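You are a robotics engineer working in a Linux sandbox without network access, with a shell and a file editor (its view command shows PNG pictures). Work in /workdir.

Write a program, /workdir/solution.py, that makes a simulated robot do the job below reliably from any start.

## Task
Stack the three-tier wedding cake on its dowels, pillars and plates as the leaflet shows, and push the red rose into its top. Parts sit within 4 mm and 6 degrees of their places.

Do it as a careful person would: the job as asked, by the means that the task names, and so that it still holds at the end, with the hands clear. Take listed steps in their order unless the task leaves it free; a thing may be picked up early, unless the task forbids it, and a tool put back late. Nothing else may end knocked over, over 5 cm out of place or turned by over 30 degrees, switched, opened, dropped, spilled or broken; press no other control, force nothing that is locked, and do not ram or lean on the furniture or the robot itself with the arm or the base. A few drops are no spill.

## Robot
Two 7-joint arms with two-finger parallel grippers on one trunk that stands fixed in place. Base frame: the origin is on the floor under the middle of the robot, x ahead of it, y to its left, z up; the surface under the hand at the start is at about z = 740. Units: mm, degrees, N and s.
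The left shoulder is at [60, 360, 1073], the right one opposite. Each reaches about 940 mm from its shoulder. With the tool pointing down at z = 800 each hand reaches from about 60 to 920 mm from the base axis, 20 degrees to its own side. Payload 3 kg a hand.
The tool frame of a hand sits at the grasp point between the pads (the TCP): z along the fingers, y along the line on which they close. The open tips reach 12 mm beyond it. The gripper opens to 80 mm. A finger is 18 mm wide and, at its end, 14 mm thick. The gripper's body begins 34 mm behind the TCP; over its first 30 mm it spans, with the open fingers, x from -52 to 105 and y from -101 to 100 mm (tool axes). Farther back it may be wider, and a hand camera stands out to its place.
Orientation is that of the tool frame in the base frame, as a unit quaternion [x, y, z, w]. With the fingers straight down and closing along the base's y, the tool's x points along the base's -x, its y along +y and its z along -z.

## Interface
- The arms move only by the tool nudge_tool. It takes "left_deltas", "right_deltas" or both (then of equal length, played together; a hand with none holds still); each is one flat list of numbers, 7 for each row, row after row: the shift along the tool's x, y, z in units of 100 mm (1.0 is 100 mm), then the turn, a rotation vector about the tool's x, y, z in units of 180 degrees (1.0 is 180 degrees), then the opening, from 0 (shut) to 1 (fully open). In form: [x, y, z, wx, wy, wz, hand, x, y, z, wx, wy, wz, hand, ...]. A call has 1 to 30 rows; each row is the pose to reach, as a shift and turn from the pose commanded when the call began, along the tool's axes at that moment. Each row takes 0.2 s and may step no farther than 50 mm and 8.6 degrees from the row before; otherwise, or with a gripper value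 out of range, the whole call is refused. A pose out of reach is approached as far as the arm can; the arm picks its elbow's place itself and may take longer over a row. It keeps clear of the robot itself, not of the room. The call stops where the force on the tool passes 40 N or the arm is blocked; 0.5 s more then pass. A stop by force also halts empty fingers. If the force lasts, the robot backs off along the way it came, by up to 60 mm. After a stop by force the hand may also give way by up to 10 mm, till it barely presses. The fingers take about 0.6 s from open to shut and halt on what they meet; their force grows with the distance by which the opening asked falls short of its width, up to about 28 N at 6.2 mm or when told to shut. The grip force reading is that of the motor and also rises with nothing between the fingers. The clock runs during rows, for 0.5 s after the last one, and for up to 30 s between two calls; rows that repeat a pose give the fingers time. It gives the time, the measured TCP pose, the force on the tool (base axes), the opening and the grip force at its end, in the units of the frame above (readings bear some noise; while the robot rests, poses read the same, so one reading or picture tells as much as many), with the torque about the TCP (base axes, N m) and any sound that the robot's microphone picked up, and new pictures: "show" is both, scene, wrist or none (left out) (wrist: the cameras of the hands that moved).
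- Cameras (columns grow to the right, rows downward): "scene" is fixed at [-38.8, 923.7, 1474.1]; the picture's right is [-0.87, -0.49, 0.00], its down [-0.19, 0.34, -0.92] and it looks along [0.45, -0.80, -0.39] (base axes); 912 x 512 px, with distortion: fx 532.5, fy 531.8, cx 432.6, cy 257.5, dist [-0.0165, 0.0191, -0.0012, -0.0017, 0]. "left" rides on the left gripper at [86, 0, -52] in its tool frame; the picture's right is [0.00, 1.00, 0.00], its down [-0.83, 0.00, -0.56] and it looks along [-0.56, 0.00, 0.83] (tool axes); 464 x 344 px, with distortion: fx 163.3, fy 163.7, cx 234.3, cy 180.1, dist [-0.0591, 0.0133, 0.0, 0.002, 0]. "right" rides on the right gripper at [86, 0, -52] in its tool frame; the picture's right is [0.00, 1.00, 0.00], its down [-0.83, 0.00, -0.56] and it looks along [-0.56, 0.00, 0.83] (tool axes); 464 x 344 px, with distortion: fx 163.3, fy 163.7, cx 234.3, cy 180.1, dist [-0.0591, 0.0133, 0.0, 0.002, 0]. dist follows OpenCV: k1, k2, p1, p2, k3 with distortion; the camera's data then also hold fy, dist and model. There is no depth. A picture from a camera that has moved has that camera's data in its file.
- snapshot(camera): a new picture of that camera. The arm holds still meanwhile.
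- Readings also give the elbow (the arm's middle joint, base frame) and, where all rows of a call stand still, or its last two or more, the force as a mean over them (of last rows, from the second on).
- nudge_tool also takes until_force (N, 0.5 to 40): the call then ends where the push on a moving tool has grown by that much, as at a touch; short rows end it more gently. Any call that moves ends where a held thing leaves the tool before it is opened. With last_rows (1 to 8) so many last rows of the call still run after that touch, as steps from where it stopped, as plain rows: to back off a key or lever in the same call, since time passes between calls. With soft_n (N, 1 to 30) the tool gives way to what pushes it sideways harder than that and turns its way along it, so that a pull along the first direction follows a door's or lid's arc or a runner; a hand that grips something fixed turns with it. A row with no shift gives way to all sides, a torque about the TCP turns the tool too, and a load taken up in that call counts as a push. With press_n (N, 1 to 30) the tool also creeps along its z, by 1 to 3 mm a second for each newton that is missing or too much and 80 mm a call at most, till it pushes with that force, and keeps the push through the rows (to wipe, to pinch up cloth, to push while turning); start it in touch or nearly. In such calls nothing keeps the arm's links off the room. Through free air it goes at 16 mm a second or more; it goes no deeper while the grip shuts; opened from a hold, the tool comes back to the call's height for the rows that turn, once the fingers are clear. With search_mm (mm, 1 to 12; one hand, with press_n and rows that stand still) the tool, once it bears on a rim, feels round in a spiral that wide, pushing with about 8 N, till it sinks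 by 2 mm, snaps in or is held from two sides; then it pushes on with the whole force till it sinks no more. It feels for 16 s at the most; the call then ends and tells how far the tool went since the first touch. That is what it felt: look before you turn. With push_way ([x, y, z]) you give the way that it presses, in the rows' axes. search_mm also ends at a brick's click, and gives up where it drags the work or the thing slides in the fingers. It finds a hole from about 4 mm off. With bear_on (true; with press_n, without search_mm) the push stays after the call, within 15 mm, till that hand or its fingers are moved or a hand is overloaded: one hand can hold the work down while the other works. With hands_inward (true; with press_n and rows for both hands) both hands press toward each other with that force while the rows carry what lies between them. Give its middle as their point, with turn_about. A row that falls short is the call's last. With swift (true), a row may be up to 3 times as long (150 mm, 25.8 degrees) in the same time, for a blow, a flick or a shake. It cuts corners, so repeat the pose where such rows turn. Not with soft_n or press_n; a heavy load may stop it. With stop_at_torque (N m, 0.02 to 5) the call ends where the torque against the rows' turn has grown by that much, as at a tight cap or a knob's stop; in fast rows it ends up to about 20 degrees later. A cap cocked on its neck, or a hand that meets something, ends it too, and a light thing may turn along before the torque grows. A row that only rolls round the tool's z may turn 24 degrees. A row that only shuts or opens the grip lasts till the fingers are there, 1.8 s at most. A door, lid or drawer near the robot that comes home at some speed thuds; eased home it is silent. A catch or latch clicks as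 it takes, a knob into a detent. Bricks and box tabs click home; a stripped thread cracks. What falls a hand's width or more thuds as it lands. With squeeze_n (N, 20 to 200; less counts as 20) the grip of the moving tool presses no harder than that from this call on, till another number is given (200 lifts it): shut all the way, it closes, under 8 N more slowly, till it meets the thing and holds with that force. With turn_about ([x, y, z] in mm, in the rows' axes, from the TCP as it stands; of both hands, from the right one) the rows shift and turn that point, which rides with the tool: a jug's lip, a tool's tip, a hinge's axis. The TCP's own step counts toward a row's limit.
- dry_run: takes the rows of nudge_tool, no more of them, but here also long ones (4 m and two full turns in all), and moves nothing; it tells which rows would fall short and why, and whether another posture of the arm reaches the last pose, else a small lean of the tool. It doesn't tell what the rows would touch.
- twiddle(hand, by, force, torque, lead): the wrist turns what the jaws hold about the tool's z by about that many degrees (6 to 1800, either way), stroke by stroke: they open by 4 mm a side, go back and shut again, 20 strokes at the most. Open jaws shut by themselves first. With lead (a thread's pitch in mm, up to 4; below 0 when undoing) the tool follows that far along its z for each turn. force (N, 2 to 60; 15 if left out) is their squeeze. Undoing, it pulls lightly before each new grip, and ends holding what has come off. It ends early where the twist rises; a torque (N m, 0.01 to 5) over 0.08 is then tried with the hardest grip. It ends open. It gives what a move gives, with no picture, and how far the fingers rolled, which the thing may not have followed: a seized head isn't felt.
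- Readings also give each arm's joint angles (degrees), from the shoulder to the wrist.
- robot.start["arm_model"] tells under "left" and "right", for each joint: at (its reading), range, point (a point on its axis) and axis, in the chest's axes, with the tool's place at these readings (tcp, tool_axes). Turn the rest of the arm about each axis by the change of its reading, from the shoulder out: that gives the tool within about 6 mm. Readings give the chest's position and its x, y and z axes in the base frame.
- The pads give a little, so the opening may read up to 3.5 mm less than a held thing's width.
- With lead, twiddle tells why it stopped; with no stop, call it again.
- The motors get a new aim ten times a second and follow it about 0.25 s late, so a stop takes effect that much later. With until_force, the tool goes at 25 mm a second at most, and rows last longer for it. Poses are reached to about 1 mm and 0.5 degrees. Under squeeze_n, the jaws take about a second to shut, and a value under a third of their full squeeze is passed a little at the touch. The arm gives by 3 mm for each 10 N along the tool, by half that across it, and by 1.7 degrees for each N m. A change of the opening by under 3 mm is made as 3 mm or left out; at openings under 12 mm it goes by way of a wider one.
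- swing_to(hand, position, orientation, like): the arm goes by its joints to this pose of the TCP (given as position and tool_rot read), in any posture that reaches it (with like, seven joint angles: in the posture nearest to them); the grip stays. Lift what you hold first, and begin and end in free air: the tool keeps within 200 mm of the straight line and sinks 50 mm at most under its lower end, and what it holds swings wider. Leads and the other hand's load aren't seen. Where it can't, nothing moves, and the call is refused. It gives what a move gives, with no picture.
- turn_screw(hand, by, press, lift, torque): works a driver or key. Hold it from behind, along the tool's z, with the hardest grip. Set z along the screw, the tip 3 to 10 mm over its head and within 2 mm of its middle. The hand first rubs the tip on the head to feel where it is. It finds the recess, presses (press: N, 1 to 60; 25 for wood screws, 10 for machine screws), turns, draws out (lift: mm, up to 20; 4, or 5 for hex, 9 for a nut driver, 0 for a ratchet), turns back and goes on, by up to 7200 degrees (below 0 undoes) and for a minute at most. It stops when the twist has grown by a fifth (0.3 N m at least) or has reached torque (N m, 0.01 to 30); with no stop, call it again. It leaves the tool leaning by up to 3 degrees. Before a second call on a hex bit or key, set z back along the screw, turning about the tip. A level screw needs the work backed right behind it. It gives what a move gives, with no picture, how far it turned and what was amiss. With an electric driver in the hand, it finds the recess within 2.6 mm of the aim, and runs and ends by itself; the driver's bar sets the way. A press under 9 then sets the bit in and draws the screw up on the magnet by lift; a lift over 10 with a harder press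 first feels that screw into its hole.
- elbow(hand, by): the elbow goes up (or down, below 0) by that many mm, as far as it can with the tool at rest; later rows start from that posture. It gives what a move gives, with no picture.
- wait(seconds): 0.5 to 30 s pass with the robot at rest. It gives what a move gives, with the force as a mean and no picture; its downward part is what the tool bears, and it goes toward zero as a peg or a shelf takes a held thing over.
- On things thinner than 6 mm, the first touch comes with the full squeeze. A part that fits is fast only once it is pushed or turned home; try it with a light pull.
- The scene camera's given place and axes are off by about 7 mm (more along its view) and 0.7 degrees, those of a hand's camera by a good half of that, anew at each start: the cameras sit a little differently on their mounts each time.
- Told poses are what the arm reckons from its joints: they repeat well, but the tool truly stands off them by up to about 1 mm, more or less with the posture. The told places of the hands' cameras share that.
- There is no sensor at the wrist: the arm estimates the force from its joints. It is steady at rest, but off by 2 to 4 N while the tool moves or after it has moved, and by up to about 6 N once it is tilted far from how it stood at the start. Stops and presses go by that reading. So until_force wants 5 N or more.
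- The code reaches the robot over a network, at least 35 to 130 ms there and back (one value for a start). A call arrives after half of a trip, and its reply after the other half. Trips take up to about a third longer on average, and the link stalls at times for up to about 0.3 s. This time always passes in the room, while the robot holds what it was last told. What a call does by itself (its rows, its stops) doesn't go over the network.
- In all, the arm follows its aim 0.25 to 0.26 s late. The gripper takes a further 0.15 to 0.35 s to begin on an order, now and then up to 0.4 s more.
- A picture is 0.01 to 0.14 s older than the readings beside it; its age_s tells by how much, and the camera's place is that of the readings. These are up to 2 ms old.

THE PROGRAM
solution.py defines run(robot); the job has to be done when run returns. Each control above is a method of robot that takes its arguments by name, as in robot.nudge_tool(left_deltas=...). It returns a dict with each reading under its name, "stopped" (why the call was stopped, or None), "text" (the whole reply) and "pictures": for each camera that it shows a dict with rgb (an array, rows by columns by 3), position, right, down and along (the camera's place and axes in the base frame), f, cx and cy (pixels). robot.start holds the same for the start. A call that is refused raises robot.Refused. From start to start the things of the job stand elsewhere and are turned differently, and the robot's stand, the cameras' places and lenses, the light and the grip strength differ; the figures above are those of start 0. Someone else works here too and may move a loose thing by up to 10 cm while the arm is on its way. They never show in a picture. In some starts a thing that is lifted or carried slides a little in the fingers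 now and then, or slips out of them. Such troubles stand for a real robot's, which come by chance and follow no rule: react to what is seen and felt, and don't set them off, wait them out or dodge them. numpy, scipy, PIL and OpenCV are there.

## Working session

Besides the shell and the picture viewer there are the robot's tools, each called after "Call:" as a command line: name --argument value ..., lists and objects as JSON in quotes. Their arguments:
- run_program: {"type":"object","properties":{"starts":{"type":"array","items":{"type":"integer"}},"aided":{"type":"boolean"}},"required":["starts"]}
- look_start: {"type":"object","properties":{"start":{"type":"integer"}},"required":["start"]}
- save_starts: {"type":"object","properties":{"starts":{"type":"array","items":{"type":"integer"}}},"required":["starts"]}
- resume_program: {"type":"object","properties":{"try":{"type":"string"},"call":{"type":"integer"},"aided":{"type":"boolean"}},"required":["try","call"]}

Start 0 reads:
clock: 0.0
left_position: [533.6, 203.9, 1097.5]
left_tool_rot: [0.001, 1.0, 0.0, 0.0]
left_contact_force: [0.0, 0.0, 0.0]
left_moment: [0.0, 0.0, 0.0]
left_finger_gap: 80.0
left_grasp_force: 0.1
left_joint angles: [12.2, -9.6, 5.7, 125.5, 1.1, 64.0, 17.3]
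left_elbow: [85.9, 346.2, 1398.2]
right_position: [611.8, -328.1, 1083.1]
right_tool_rot: [0.0, 1.0, 0.0, 0.0]
right_contact_force: [0.0, 0.0, 0.0]
right_moment: [0.0, 0.0, 0.0]
right_finger_gap: 80.0
right_grasp_force: 0.0
right_joint angles: [2.6, 0.4, 0.7, 116.2, 0.0, 63.4, 3.4]
right_elbow: [143.9, -355.1, 1388.0]
chest position: [-0.0, -0.0, 1073.0]
chest axes: [[1.0, -0.0004, 0.0], [0.0004, 1.0, 0.0], [0.0, 0.0, 1.0]]
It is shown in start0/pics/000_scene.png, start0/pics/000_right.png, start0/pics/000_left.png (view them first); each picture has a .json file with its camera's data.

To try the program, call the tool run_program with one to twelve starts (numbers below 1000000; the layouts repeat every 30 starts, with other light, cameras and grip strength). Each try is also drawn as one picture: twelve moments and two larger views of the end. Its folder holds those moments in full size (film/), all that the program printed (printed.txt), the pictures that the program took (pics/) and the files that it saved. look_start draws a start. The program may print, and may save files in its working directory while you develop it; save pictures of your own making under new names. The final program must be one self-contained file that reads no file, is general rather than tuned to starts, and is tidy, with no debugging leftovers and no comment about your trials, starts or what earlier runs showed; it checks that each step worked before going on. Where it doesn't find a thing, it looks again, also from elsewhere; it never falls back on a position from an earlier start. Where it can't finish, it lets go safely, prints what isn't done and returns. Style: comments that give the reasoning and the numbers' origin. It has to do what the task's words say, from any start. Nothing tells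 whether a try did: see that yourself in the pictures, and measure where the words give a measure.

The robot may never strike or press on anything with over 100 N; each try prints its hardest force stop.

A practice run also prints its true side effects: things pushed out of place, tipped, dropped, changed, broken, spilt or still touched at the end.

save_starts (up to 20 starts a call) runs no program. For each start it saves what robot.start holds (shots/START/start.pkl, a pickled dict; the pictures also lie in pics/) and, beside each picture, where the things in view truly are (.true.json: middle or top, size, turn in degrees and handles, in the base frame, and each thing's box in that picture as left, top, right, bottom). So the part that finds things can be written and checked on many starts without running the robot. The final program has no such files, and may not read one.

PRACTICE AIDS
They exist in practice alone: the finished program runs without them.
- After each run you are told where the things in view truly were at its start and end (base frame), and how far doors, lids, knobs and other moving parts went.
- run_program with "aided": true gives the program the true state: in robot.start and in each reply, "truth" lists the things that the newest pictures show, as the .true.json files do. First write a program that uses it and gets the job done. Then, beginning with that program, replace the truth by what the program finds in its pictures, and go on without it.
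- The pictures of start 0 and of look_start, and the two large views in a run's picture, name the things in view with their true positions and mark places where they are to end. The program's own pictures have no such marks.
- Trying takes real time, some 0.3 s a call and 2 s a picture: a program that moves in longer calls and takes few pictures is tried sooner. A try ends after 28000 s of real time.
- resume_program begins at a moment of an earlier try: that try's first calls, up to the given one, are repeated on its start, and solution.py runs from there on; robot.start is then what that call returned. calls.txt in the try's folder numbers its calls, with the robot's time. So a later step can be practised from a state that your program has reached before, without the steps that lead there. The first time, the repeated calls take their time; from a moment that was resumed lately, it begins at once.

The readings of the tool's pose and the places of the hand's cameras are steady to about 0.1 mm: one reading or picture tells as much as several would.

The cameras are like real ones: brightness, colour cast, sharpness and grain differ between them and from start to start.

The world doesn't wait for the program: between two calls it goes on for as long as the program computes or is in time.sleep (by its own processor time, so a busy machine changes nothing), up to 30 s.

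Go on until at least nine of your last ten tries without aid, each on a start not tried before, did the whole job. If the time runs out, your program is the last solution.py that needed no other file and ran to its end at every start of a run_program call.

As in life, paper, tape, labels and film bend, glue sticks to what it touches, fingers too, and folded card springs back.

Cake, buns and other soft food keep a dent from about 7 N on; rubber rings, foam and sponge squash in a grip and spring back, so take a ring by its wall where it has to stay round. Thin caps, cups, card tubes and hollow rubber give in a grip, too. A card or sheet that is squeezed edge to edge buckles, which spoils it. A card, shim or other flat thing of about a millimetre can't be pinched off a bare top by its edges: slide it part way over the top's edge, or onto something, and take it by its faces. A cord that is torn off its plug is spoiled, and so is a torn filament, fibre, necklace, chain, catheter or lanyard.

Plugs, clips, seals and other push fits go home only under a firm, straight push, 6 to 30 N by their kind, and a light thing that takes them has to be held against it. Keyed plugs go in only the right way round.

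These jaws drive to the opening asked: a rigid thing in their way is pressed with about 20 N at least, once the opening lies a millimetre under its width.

```bash
cd /workdir; ls -laR . | head -50; cat start0/pics/*.json; nproc; python3 -c "import cv2, scipy, numpy; print(cv2.__version__, scipy.__version__, numpy.__version__)"
```

```text
.:
total 16
drwxr-xr-x  4 agent agent 4096 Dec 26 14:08 .
drwxr-xr-x 22 root  root  4096 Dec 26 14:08 ..
drwxr-xr-x  2 agent agent 4096 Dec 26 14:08 pics
drwxr-xr-x  3 agent agent 4096 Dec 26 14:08 start0

./pics:
total 8
drwxr-xr-x 2 agent agent 4096 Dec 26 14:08 .
drwxr-xr-x 4 agent agent 4096 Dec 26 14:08 ..

./start0:
total 12
drwxr-xr-x 3 agent agent 4096 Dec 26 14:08 .
drwxr-xr-x 4 agent agent 4096 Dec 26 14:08 ..
drwxr-xr-x 2 agent agent 4096 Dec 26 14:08 pics

./start0/pics:
total 1152
drwxr-xr-x 2 agent agent   4096 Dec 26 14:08 .
drwxr-xr-x 3 agent agent   4096 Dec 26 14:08 ..
-rw-r--r-- 1 agent agent    266 Jan  1  1970 000_left.json
-rw-r--r-- 1 agent agent 230892 Jan  1  1970 000_left.png
-rw-r--r-- 1 agent agent    268 Jan  1  1970 000_right.json
-rw-r--r-- 1 agent agent 245596 Jan  1  1970 000_right.png
-rw-r--r-- 1 agent agent    276 Jan  1  1970 000_scene.json
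-rw-r--r-- 1 agent agent 676030 Jan  1  1970 000_scene.png
{"position": [447.3, 203.6, 1148.9], "right": [0.0007, 1.0, 0.0007], "down": [0.8268, -0.001, 0.5625], "along": [0.5625, 0.0001, -0.8268], "f": 163.3, "cx": 234.3, "cy": 180.1, "fy": 163.7, "dist": [-0.0591, 0.0133, 0.0, 0.002, 0], "model": "radial", "age_s": 0.048}{"position": [525.0, -328.2, 1134.8], "right": [0.0008, 1.0, 0.0007], "down": [0.8272, -0.0011, 0.5619], "along": [0.5618, 0.0001, -0.8272], "f": 163.3, "cx": 234.3, "cy": 180.1, "fy": 163.7, "dist": [-0.0591, 0.0133, 0.0, 0.002, 0], "model": "radial", "age_s": 0.047}{"position": [-38.8, 923.7, 1474.1], "right": [-0.873, -0.4877, 0.0], "down": [-0.1921, 0.3439, -0.9191], "along": [0.4483, -0.8024, -0.3939], "f": 532.5, "cx": 432.6, "cy": 257.5, "fy": 531.8, "dist": [-0.0165, 0.0191, -0.0012, -0.0017, 0], "model": "radial", "age_s": 0.055}2
4.12.0 1.16.1 2.3.5
```

View /workdir/start0/pics/000_scene.png

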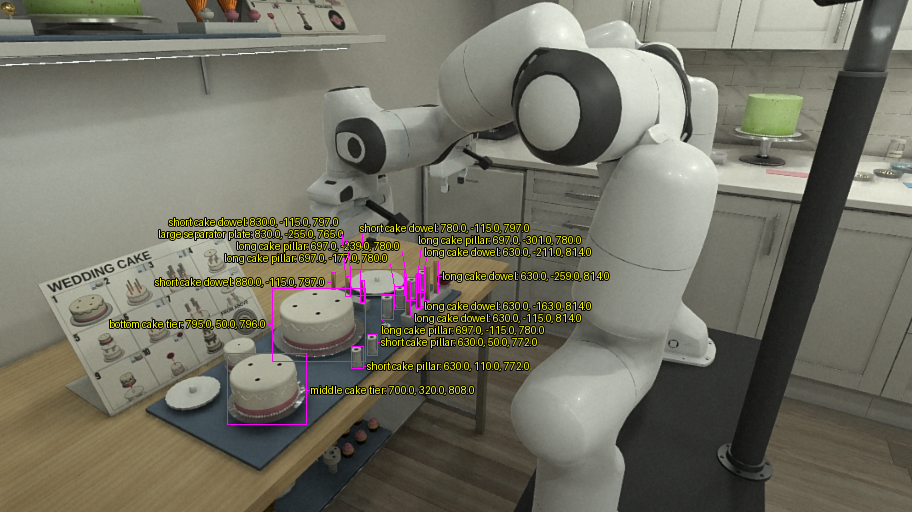

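View /workdir/start0/pics/000_right.png

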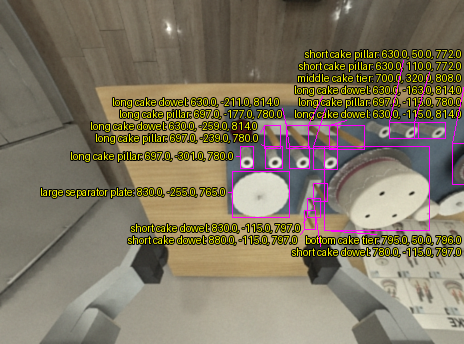

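View /workdir/start0/pics/000_left.png

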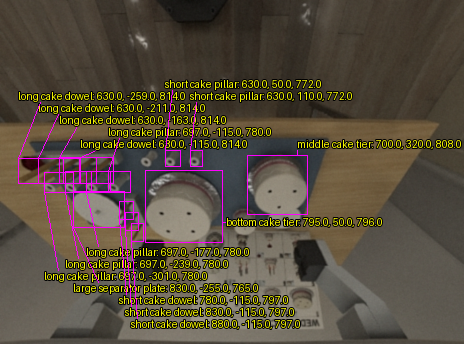

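Call:
save_starts --starts '[0,1,2,3,4,5,6,7,8,9,10,11,12,13,14,15,16,17,18,19]'

```text
shots/0: start.pkl, pics/000_scene.true.json, pics/000_right.true.json, pics/000_left.true.json
shots/1: start.pkl, pics/000_scene.true.json, pics/000_right.true.json, pics/000_left.true.json
shots/2: start.pkl, pics/000_scene.true.json, pics/000_right.true.json, pics/000_left.true.json
shots/3: start.pkl, pics/000_scene.true.json, pics/000_right.true.json, pics/000_left.true.json
shots/4: start.pkl, pics/000_scene.true.json, pics/000_right.true.json, pics/000_left.true.json
shots/5: start.pkl, pics/000_scene.true.json, pics/000_right.true.json, pics/000_left.true.json
shots/6: start.pkl, pics/000_scene.true.json, pics/000_right.true.json, pics/000_left.true.json
shots/7: start.pkl, pics/000_scene.true.json, pics/000_right.true.json, pics/000_left.true.json
shots/8: start.pkl, pics/000_scene.true.json, pics/000_right.true.json, pics/000_left.true.json
shots/9: start.pkl, pics/000_scene.true.json, pics/000_right.true.json, pics/000_left.true.json
shots/10: start.pkl, pics/000_scene.true.json, pics/000_right.true.json, pics/000_left.true.json
shots/11: start.pkl, pics/000_scene.true.json, pics/000_right.true.json, pics/000_left.true.json
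shots/12: start.pkl, pics/000_scene.true.json, pics/000_right.true.json, pics/000_left.true.json
shots/13: start.pkl, pics/000_scene.true.json, pics/000_right.true.json, pics/000_left.true.json
shots/14: start.pkl, pics/000_scene.true.json, pics/000_right.true.json, pics/000_left.true.json
shots/15: start.pkl, pics/000_scene.true.json, pics/000_right.true.json, pics/000_left.true.json
shots/16: start.pkl, pics/000_scene.true.json, pics/000_right.true.json, pics/000_left.true.json
shots/17: start.pkl, pics/000_scene.true.json, pics/000_right.true.json, pics/000_left.true.json
shots/18: start.pkl, pics/000_scene.true.json, pics/000_right.true.json, pics/000_left.true.json
shots/19: start.pkl, pics/000_scene.true.json, pics/000_right.true.json, pics/000_left.true.json
```

```bash
cd /workdir; ls shots/0 shots/0/pics; cat shots/0/pics/000_scene.true.json; echo; cat shots/0/pics/000_left.true.json; echo; python3 -c "
import pickle
d=pickle.load(open('shots/0/start.pkl','rb'))
for k,v in d.items():
    if k=='pictures':
        for c,p in v.items(): print(c,{a:(b if a!='rgb' else b.shape) for a,b in p.items()})
    else: print(k,':',v)
"
```

```text
shots/0:
pics
start.pkl

shots/0/pics:
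000_left.json
000_left.png
000_left.true.json
000_right.json
000_right.png
000_right.true.json
000_scene.json
000_scene.png
000_scene.true.json
{"time_s": 0.0, "things": [{"name": "bottom cake tier", "centre": [795.0, 50.0, 796.0], "size": [230.0, 230.0, 92.0], "yaw": -90.0, "tilt": 0, "foot_top_z": [750.0, 842.0], "box": [272, 288, 365, 361]}, {"name": "long cake dowel", "centre": [630.0, -115.0, 814.0], "size": [12.0, 12.0, 120.0], "yaw": -90.0, "tilt": 0, "foot_top_z": [754.0, 874.0], "box": [405, 281, 410, 315]}, {"name": "long cake pillar", "centre": [697.0, -115.0, 780.0], "size": [26.0, 26.0, 60.0], "yaw": -90.0, "tilt": 0, "foot_top_z": [750.0, 810.0], "box": [381, 294, 393, 319]}, {"name": "long cake dowel", "centre": [630.0, -163.0, 814.0], "size": [12.0, 12.0, 120.0], "yaw": -90.0, "tilt": 0, "foot_top_z": [754.0, 874.0], "box": [416, 273, 420, 308]}, {"name": "long cake pillar", "centre": [697.0, -177.0, 780.0], "size": [26.0, 26.0, 60.0], "yaw": -90.0, "tilt": 0, "foot_top_z": [750.0, 810.0], "box": [394, 286, 405, 309]}, {"name": "long cake dowel", "centre": [630.0, -211.0, 814.0], "size": [12.0, 12.0, 120.0], "yaw": -90.0, "tilt": 0, "foot_top_z": [754.0, 874.0], "box": [424, 267, 429, 300]}, {"name": "long cake pillar", "centre": [697.0, -239.0, 780.0], "size": [26.0, 26.0, 60.0], "yaw": -90.0, "tilt": 0, "foot_top_z": [750.0, 810.0], "box": [406, 277, 416, 300]}, {"name": "long cake dowel", "centre": [630.0, -259.0, 814.0], "size": [12.0, 12.0, 120.0], "yaw": -90.0, "tilt": 0, "foot_top_z": [754.0, 874.0], "box": [433, 261, 438, 293]}, {"name": "long cake pillar", "centre": [697.0, -301.0, 780.0], "size": [26.0, 26.0, 60.0], "yaw": -90.0, "tilt": 0, "foot_top_z": [750.0, 810.0], "box": [418, 269, 425, 292]}, {"name": "large separator plate", "centre": [830.0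, -255.0, 765.0], "size": [164.0, 164.0, 30.0], "yaw": -90.0, "tilt": 0, "foot_top_z": [750.0, 780.0], "box": [350, 269, 404, 295]}, {"name": "middle cake tier", "centre": [700.0, 320.0, 808.0], "size": [153.0, 153.0, 72.0], "yaw": -90.0, "tilt": 0, "foot_top_z": [772.0, 844.0], "box": [227, 353, 306, 424]}, {"name": "short cake dowel", "centre": [780.0, -115.0, 797.0], "size": [9.0, 9.0, 86.0], "yaw": -90.0, "tilt": 0, "foot_top_z": [754.0, 840.0], "box": [360, 280, 364, 302]}, {"name": "short cake pillar", "centre": [630.0, 110.0, 772.0], "size": [21.0, 21.0, 45.0], "yaw": -90.0, "tilt": 0, "foot_top_z": [750.0, 795.0], "box": [351, 346, 363, 368]}, {"name": "short cake dowel", "centre": [830.0, -115.0, 797.0], "size": [9.0, 9.0, 86.0], "yaw": -90.0, "tilt": 0, "foot_top_z": [754.0, 840.0], "box": [345, 276, 350, 296]}, {"name": "short cake pillar", "centre": [630.0, 50.0, 772.0], "size": [21.0, 21.0, 45.0], "yaw": -90.0, "tilt": 0, "foot_top_z": [750.0, 795.0], "box": [367, 334, 377, 355]}, {"name": "short cake dowel", "centre": [880.0, -115.0, 797.0], "size": [9.0, 9.0, 86.0], "yaw": -90.0, "tilt": 0, "foot_top_z": [754.0, 840.0], "box": [331, 272, 335, 289]}]}
{"time_s": 0.0, "things": [{"name": "bottom cake tier", "centre": [795.0, 50.0, 796.0], "size": [230.0, 230.0, 92.0], "yaw": -90.0, "tilt": 0, "foot_top_z": [750.0, 842.0], "box": [145, 170, 222, 242]}, {"name": "long cake dowel", "centre": [630.0, -115.0, 814.0], "size": [12.0, 12.0, 120.0], "yaw": -90.0, "tilt": 0, "foot_top_z": [754.0, 874.0], "box": [80, 157, 113, 183]}, {"name": "long cake pillar", "centre": [697.0, -115.0, 780.0], "size": [26.0, 26.0, 60.0], "yaw": -90.0, "tilt": 0, "foot_top_z": [750.0, 810.0], "box": [108, 171, 130, 192]}, {"name": "long cake dowel", "centre": [630.0, -163.0, 814.0], "size":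 [12.0, 12.0, 120.0], "yaw": -90.0, "tilt": 0, "foot_top_z": [754.0, 874.0], "box": [59, 157, 96, 183]}, {"name": "long cake pillar", "centre": [697.0, -177.0, 780.0], "size": [26.0, 26.0, 60.0], "yaw": -90.0, "tilt": 0, "foot_top_z": [750.0, 810.0], "box": [86, 171, 110, 192]}, {"name": "long cake dowel", "centre": [630.0, -211.0, 814.0], "size": [12.0, 12.0, 120.0], "yaw": -90.0, "tilt": 0, "foot_top_z": [754.0, 874.0], "box": [38, 158, 79, 183]}, {"name": "long cake pillar", "centre": [697.0, -239.0, 780.0], "size": [26.0, 26.0, 60.0], "yaw": -90.0, "tilt": 0, "foot_top_z": [750.0, 810.0], "box": [65, 171, 91, 192]}, {"name": "long cake dowel", "centre": [630.0, -259.0, 814.0], "size": [12.0, 12.0, 120.0], "yaw": -90.0, "tilt": 0, "foot_top_z": [754.0, 874.0], "box": [18, 158, 63, 183]}, {"name": "long cake pillar", "centre": [697.0, -301.0, 780.0], "size": [26.0, 26.0, 60.0], "yaw": -90.0, "tilt": 0, "foot_top_z": [750.0, 810.0], "box": [44, 172, 73, 192]}, {"name": "large separator plate", "centre": [830.0, -255.0, 765.0], "size": [164.0, 164.0, 30.0], "yaw": -90.0, "tilt": 0, "foot_top_z": [750.0, 780.0], "box": [73, 191, 124, 227]}, {"name": "middle cake tier", "centre": [700.0, 320.0, 808.0], "size": [153.0, 153.0, 72.0], "yaw": -90.0, "tilt": 0, "foot_top_z": [772.0, 844.0], "box": [247, 155, 307, 214]}, {"name": "short cake dowel", "centre": [780.0, -115.0, 797.0], "size": [9.0, 9.0, 86.0], "yaw": -90.0, "tilt": 0, "foot_top_z": [754.0, 840.0], "box": [119, 201, 133, 219]}, {"name": "short cake pillar", "centre": [630.0, 110.0, 772.0], "size": [21.0, 21.0, 45.0], "yaw": -90.0, "tilt": 0, "foot_top_z": [750.0, 795.0], "box": [190, 150, 202, 166]}, {"name": "short cake dowel", "centre": [830.0, -115.0, 797.0], "size": [9.0, 9.0, 86.0], "yaw": -90.0, "tilt": 0, "foot_top_z":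 [754.0, 840.0], "box": [125, 212, 138, 230]}, {"name": "short cake pillar", "centre": [630.0, 50.0, 772.0], "size": [21.0, 21.0, 45.0], "yaw": -90.0, "tilt": 0, "foot_top_z": [750.0, 795.0], "box": [165, 150, 180, 166]}, {"name": "short cake dowel", "centre": [880.0, -115.0, 797.0], "size": [9.0, 9.0, 86.0], "yaw": -90.0, "tilt": 0, "foot_top_z": [754.0, 840.0], "box": [131, 223, 143, 241]}]}
stopped : None
text : clock: 0.0
left_position: [533.6, 203.9, 1097.5]
left_tool_rot: [0.001, 1.0, 0.0, 0.0]
left_contact_force: [0.0, 0.0, 0.0]
left_moment: [0.0, 0.0, 0.0]
left_finger_gap: 80.0
left_grasp_force: 0.1
left_joint angles: [12.2, -9.6, 5.7, 125.5, 1.1, 64.0, 17.3]
left_elbow: [85.9, 346.2, 1398.2]
right_position: [611.8, -328.1, 1083.1]
right_tool_rot: [0.0, 1.0, 0.0, 0.0]
right_contact_force: [0.0, 0.0, 0.0]
right_moment: [0.0, 0.0, 0.0]
right_finger_gap: 80.0
right_grasp_force: 0.0
right_joint angles: [2.6, 0.4, 0.7, 116.2, 0.0, 63.4, 3.4]
right_elbow: [143.9, -355.1, 1388.0]
chest position: [-0.0, -0.0, 1073.0]
chest axes: [[1.0, -0.0004, 0.0], [0.0004, 1.0, 0.0], [0.0, 0.0, 1.0]]
clock : 0.0
left_position : [533.6, 203.9, 1097.5]
left_tool_rot : [0.001, 1.0, 0.0, 0.0]
left_contact_force : [0.0, 0.0, 0.0]
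left_moment : [0.0, 0.0, 0.0]
left_finger_gap : 80.0
left_grasp_force : 0.1
left_joint angles : [12.2, -9.6, 5.7, 125.5, 1.1, 64.0, 17.3]
left_elbow : [85.9, 346.2, 1398.2]
right_position : [611.8, -328.1, 1083.1]
right_tool_rot : [0.0, 1.0, 0.0, 0.0]
right_contact_force : [0.0, 0.0, 0.0]
right_moment : [0.0, 0.0, 0.0]
right_finger_gap : 80.0
right_grasp_force : 0.0
right_joint angles : [2.6, 0.4, 0.7, 116.2, 0.0, 63.4, 3.4]
right_elbow : [143.9, -355.1, 1388.0]
chest position : [-0.0, -0.0, 1073.0]
chest axes : [[1.0, -0.0004, 0.0], [0.0004, 1.0, 0.0], [0.0, 0.0, 1.0]]
scene {'position': array([ -38.8,  923.7, 1474.1]), 'right': array([-0.873 , -0.4877,  0.    ]), 'down': array([-0.1921,  0.3439, -0.9191]), 'along': array([ 0.4483, -0.8024, -0.3939]), 'f': 532.5, 'cx': 432.6, 'cy': 257.5, 'fy': 531.8, 'dist': array([-0.0165,  0.0191, -0.0012, -0.0017,  0.    ]), 'model': 'radial', 'age_s': 0.055, 'rgb': (512, 912, 3)}
right {'position': array([ 525. , -328.2, 1134.8]), 'right': array([8.e-04, 1.e+00, 7.e-04]), 'down': array([ 0.8272, -0.0011,  0.5619]), 'along': array([ 5.618e-01,  1.000e-04, -8.272e-01]), 'f': 163.3, 'cx': 234.3, 'cy': 180.1, 'fy': 163.7, 'dist': array([-0.0591,  0.0133,  0.    ,  0.002 ,  0.    ]), 'model': 'radial', 'age_s': 0.047, 'rgb': (344, 464, 3)}
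left {'position': array([ 447.3,  203.6, 1148.9]), 'right': array([7.e-04, 1.e+00, 7.e-04]), 'down': array([ 0.8268, -0.001 ,  0.5625]), 'along': array([ 5.625e-01,  1.000e-04, -8.268e-01]), 'f': 163.3, 'cx': 234.3, 'cy': 180.1, 'fy': 163.7, 'dist': array([-0.0591,  0.0133,  0.    ,  0.002 ,  0.    ]), 'model': 'radial', 'age_s': 0.048, 'rgb': (344, 464, 3)}
arm_model : {'left': {'at': [12.17, -9.6, 5.74, 125.47, 1.07, 64.05, 17.33], 'range': [[-164.0, 164.0], [-99.0, 99.0], [-164.0, 164.0], [6.0, 174.0], [-164.0, 164.0], [-33.0, 179.0], [-209.0, 119.0]], 'point': [[60.0, 360.0, 0.0], [60.0, 360.0, 0.0], [8.5, 371.1, 311.6], [85.9, 346.0, 325.3], [449.5, 230.7, 231.6], [449.5, 230.7, 231.6], [533.5, 204.4, 124.6]], 'axis': [[0.0, 0.0, -1.0], [0.2107, 0.9775, 0.0], [0.1629, -0.0351, -0.986], [0.3062, 0.9518, 0.0167], [-0.8584, 0.2684, 0.4371], [0.2984, 0.9544, -0.0001], [-0.0005, 0.0003, 1.0]], 'slides': [False, False, False, False, False, False, False], 'tcp': [533.6, 204.4, 24.6], 'tool_axes': [[-1.0, 0.0006, -0.0005], [0.0006, 1.0, -0.0003], [0.0005, -0.0003, -1.0]]}, 'right': {'at': [2.62, 0.39, 0.73, 116.22, -0.01, 63.4, 3.38], 'range': [[-164.0, 164.0], [-99.0, 99.0], [-164.0, 164.0], [6.0, 174.0], [-164.0, 164.0], [-33.0, 179.0], [-209.0, 119.0]], 'point': [[60.0, -360.0, 0.0], [60.0, -360.0, 0.0], [62.2, -359.9, 316.0], [144.5, -355.1, 315.4], [524.1, -332.8, 217.2], [524.1, -332.8, 217.2], [612.0, -327.7, 110.2]], 'axis': [[0.0, 0.0, 1.0], [-0.0458, 0.999, 0.0], [0.0068, 0.0003, 1.0], [-0.0584, 0.9983, 0.0001], [0.8926, 0.0523, -0.4479], [-0.0585, 0.9983, -0.0001], [-0.0002, -0.0001, -1.0]], 'slides': [False, False, False, False, False, False, False], 'tcp': [611.9, -327.7, 10.2], 'tool_axes': [[-1.0, 0.0004, 0.0002], [0.0004, 1.0, -0.0001], [-0.0002, -0.0001, -1.0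]]}}
```

Call:
save_starts --starts '[20,21,22,23,24,25,26,27,28,29]'

```text
shots/20: start.pkl, pics/000_scene.true.json, pics/000_right.true.json, pics/000_left.true.json
shots/21: start.pkl, pics/000_scene.true.json, pics/000_right.true.json, pics/000_left.true.json
shots/22: start.pkl, pics/000_scene.true.json, pics/000_right.true.json, pics/000_left.true.json
shots/23: start.pkl, pics/000_scene.true.json, pics/000_right.true.json, pics/000_left.true.json
shots/24: start.pkl, pics/000_scene.true.json, pics/000_right.true.json, pics/000_left.true.json
shots/25: start.pkl, pics/000_scene.true.json, pics/000_right.true.json, pics/000_left.true.json
shots/26: start.pkl, pics/000_scene.true.json, pics/000_right.true.json, pics/000_left.true.json
shots/27: start.pkl, pics/000_scene.true.json, pics/000_right.true.json, pics/000_left.true.json
shots/28: start.pkl, pics/000_scene.true.json, pics/000_right.true.json, pics/000_left.true.json
shots/29: start.pkl, pics/000_scene.true.json, pics/000_right.true.json, pics/000_left.true.json
```

```bash
cd /workdir; mkdir -p v; python3 -c "
import cv2,pickle,json,glob,numpy as np
d=pickle.load(open('shots/0/start.pkl','rb'))
im=d['pictures']['scene']['rgb'][:,:,::-1]
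cv2.imwrite('v/a.png',cv2.resize(im[220:480,20:480],None,fx=4,fy=4,interpolation=cv2.INTER_CUBIC))
ims=[]
for s in range(30):
    d=pickle.load(open(f'shots/{s}/start.pkl','rb'))
    ims.append(cv2.resize(d['pictures']['scene']['rgb'][:,:,::-1],None,fx=.5,fy=.5,interpolation=cv2.INTER_AREA))
    print(s,d['left_position'],d['right_position'],d['chest position'],d['pictures']['scene']['position'],d['pictures']['scene']['f'],d['pictures']['left']['f'],d['pictures']['right']['f'],d['pictures']['left']['rgb'].shape)
cv2.imwrite('v/b.png',np.vstack([np.hstack(ims[i*4:i*4+4]) for i in range(4)]))
cv2.imwrite('v/c.png',np.vstack([np.hstack(ims[14+i*4:14+i*4+4]) for i in range(4)]))
"
```

```text
0 [533.6, 203.9, 1097.5] [611.8, -328.1, 1083.1] [-0.0, -0.0, 1073.0] [ -38.8  923.7 1474.1] 532.5 163.3 163.3 (344, 464, 3)
1 [633.6, 292.3, 1107.0] [459.5, -245.5, 1122.9] [0.1, 0.0, 1073.0] [-408.4 1152.8 1646.8] 645.1 163.3 163.3 (344, 464, 3)
2 [484.7, 194.6, 1041.7] [542.4, -240.9, 1111.9] [-0.1, 0.0, 1072.9] [ 215.1  575.4 2259.3] 418.0 163.3 163.3 (344, 464, 3)
3 [566.7, 226.5, 1061.3] [503.6, -309.8, 1097.7] [-0.0, -0.1, 1073.0] [ 261.4  670.2 2181.4] 404.3 163.3 163.3 (344, 464, 3)
4 [613.8, 255.3, 1066.8] [576.7, -313.7, 1041.4] [-0.0, 0.1, 1073.0] [-274.7  541.8 2119.1] 479.9 163.3 163.3 (344, 464, 3)
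5 [471.1, 216.6, 1035.6] [498.0, -213.7, 1073.3] [-0.0, 0.1, 1072.8] [ 361.4 1209.8 2047.7] 533.6 163.3 163.3 (344, 464, 3)
6 [526.6, 177.7, 1115.7] [453.5, -257.5, 1049.4] [0.1, -0.1, 1073.0] [ -29.6 1095.9 2109.6] 605.8 163.3 163.3 (344, 464, 3)
7 [535.8, 211.9, 1091.8] [569.9, -262.4, 1065.8] [-0.0, 0.0, 1073.0] [-434.5 1151.7 1734.9] 646.8 163.3 163.3 (344, 464, 3)
8 [627.8, 274.6, 1092.7] [627.4, -309.6, 1053.7] [-0.0, 0.0, 1073.0] [ 156.1 1369.1 1666.3] 699.2 163.3 163.3 (344, 464, 3)
9 [528.6, 242.7, 1063.6] [521.8, -276.0, 1049.4] [0.1, -0.1, 1072.9] [ 411.4  772.9 2051.3] 387.1 163.3 163.3 (344, 464, 3)
10 [543.8, 246.9, 1030.5] [516.0, -259.3, 1118.7] [-0.0, 0.2, 1073.0] [-103.6  548.1 2133.9] 498.0 163.3 163.3 (344, 464, 3)
11 [626.1, 170.8, 1109.6] [626.5, -267.9, 1030.0] [-0.1, -0.2, 1073.0] [-512.2 1156.9 1540.1] 639.9 163.3 163.3 (344, 464, 3)
12 [572.4, 214.1, 1069.4] [487.4, -232.0, 1111.8] [0.1, -0.0, 1073.0] [-224.6  933.1 1371.5] 495.7 163.3 163.3 (344, 464, 3)
13 [592.0, 250.1, 1128.0] [551.0, -249.6, 1124.1] [-0.1, 0.2, 1073.0] [ 241.3  508.5 2296.4] 413.7 163.3 163.3 (344, 464, 3)
14 [600.7, 175.5, 1027.5] [466.7, -245.0, 1122.9] [0.3, 0.0, 1073.0] [  44.4 1071.4 1305.4] 526.1 163.3 163.3 (344, 464, 3)
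15 [520.4, 234.4, 1130.6] [537.8, -263.5, 1030.8] [-0.2, 0.1, 1072.9] [ -58.2 1043.9 1568.4] 515.6 163.3 163.3 (344, 464, 3)
16 [553.4, 137.9, 1031.4] [549.8, -298.8, 1129.7] [-0.2, -0.2, 1073.0] [ -989.6 -1786.7  1704.1] 701.3 163.3 163.3 (344, 464, 3)
17 [639.8, 162.0, 1057.6] [513.6, -314.5, 1110.5] [0.0, -0.1, 1072.8] [-532.9 1150.8 1465.1] 635.9 163.3 163.3 (344, 464, 3)
18 [487.9, 219.6, 1097.1] [491.7, -261.3, 1047.5] [-0.0, -0.0, 1073.1] [ 155.5  632.1 2232.2] 439.8 163.3 163.3 (344, 464, 3)
19 [472.5, 213.3, 1126.1] [457.4, -276.4, 1035.3] [-0.1, -0.2, 1073.0] [ 289.8 1023.7 1380. ] 612.3 163.3 163.3 (344, 464, 3)
20 [490.7, 209.5, 1100.9] [480.7, -192.9, 1127.0] [0.1, 0.1, 1073.1] [ 138.5 1365.5 1777. ] 685.2 163.3 163.3 (344, 464, 3)
21 [580.0, 243.1, 1082.5] [593.3, -228.6, 1053.9] [-0.1, 0.0, 1073.1] [  27.9  690.5 2216.1] 494.6 163.3 163.3 (344, 464, 3)
22 [508.7, 159.1, 1083.5] [549.1, -286.7, 1031.9] [0.0, 0.0, 1073.2] [ -41.  1090.9 1399.9] 531.6 163.3 163.3 (344, 464, 3)
23 [540.8, 234.1, 1044.4] [571.5, -297.8, 1085.5] [-0.1, 0.0, 1073.0] [ -90.2  606.3 2073.5] 508.7 163.3 163.3 (344, 464, 3)
24 [491.3, 178.1, 1064.4] [586.3, -305.8, 1103.3] [-0.1, 0.1, 1073.0] [ 336.5  504.7 2286.2] 372.7 163.3 163.3 (344, 464, 3)
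25 [546.2, 232.5, 1037.3] [510.5, -314.0, 1057.5] [-0.1, -0.1, 1073.0] [ -46.2  466.9 2254.4] 504.4 163.3 163.3 (344, 464, 3)
26 [535.8, 219.2, 1106.8] [629.7, -302.1, 1073.9] [-0.0, 0.0, 1072.9] [-327.9  371.  2248.1] 469.7 163.3 163.3 (344, 464, 3)
27 [667.4, 175.9, 1031.8] [571.1, -260.1, 1126.9] [-0.0, -0.2, 1073.1] [ -76.7  464.3 2262.6] 510.1 163.3 163.3 (344, 464, 3)
28 [536.1, 217.5, 1117.4] [616.5, -280.8, 1102.2] [-0.1, -0.1, 1072.9] [-621.5 1409.2 1973.3] 701.3 163.3 163.3 (344, 464, 3)
29 [617.0, 247.3, 1108.3] [577.5, -249.4, 1103.8] [-0.0, -0.0, 1073.0] [ 123.1  610.2 2194.5] 450.2 163.3 163.3 (344, 464, 3)
```

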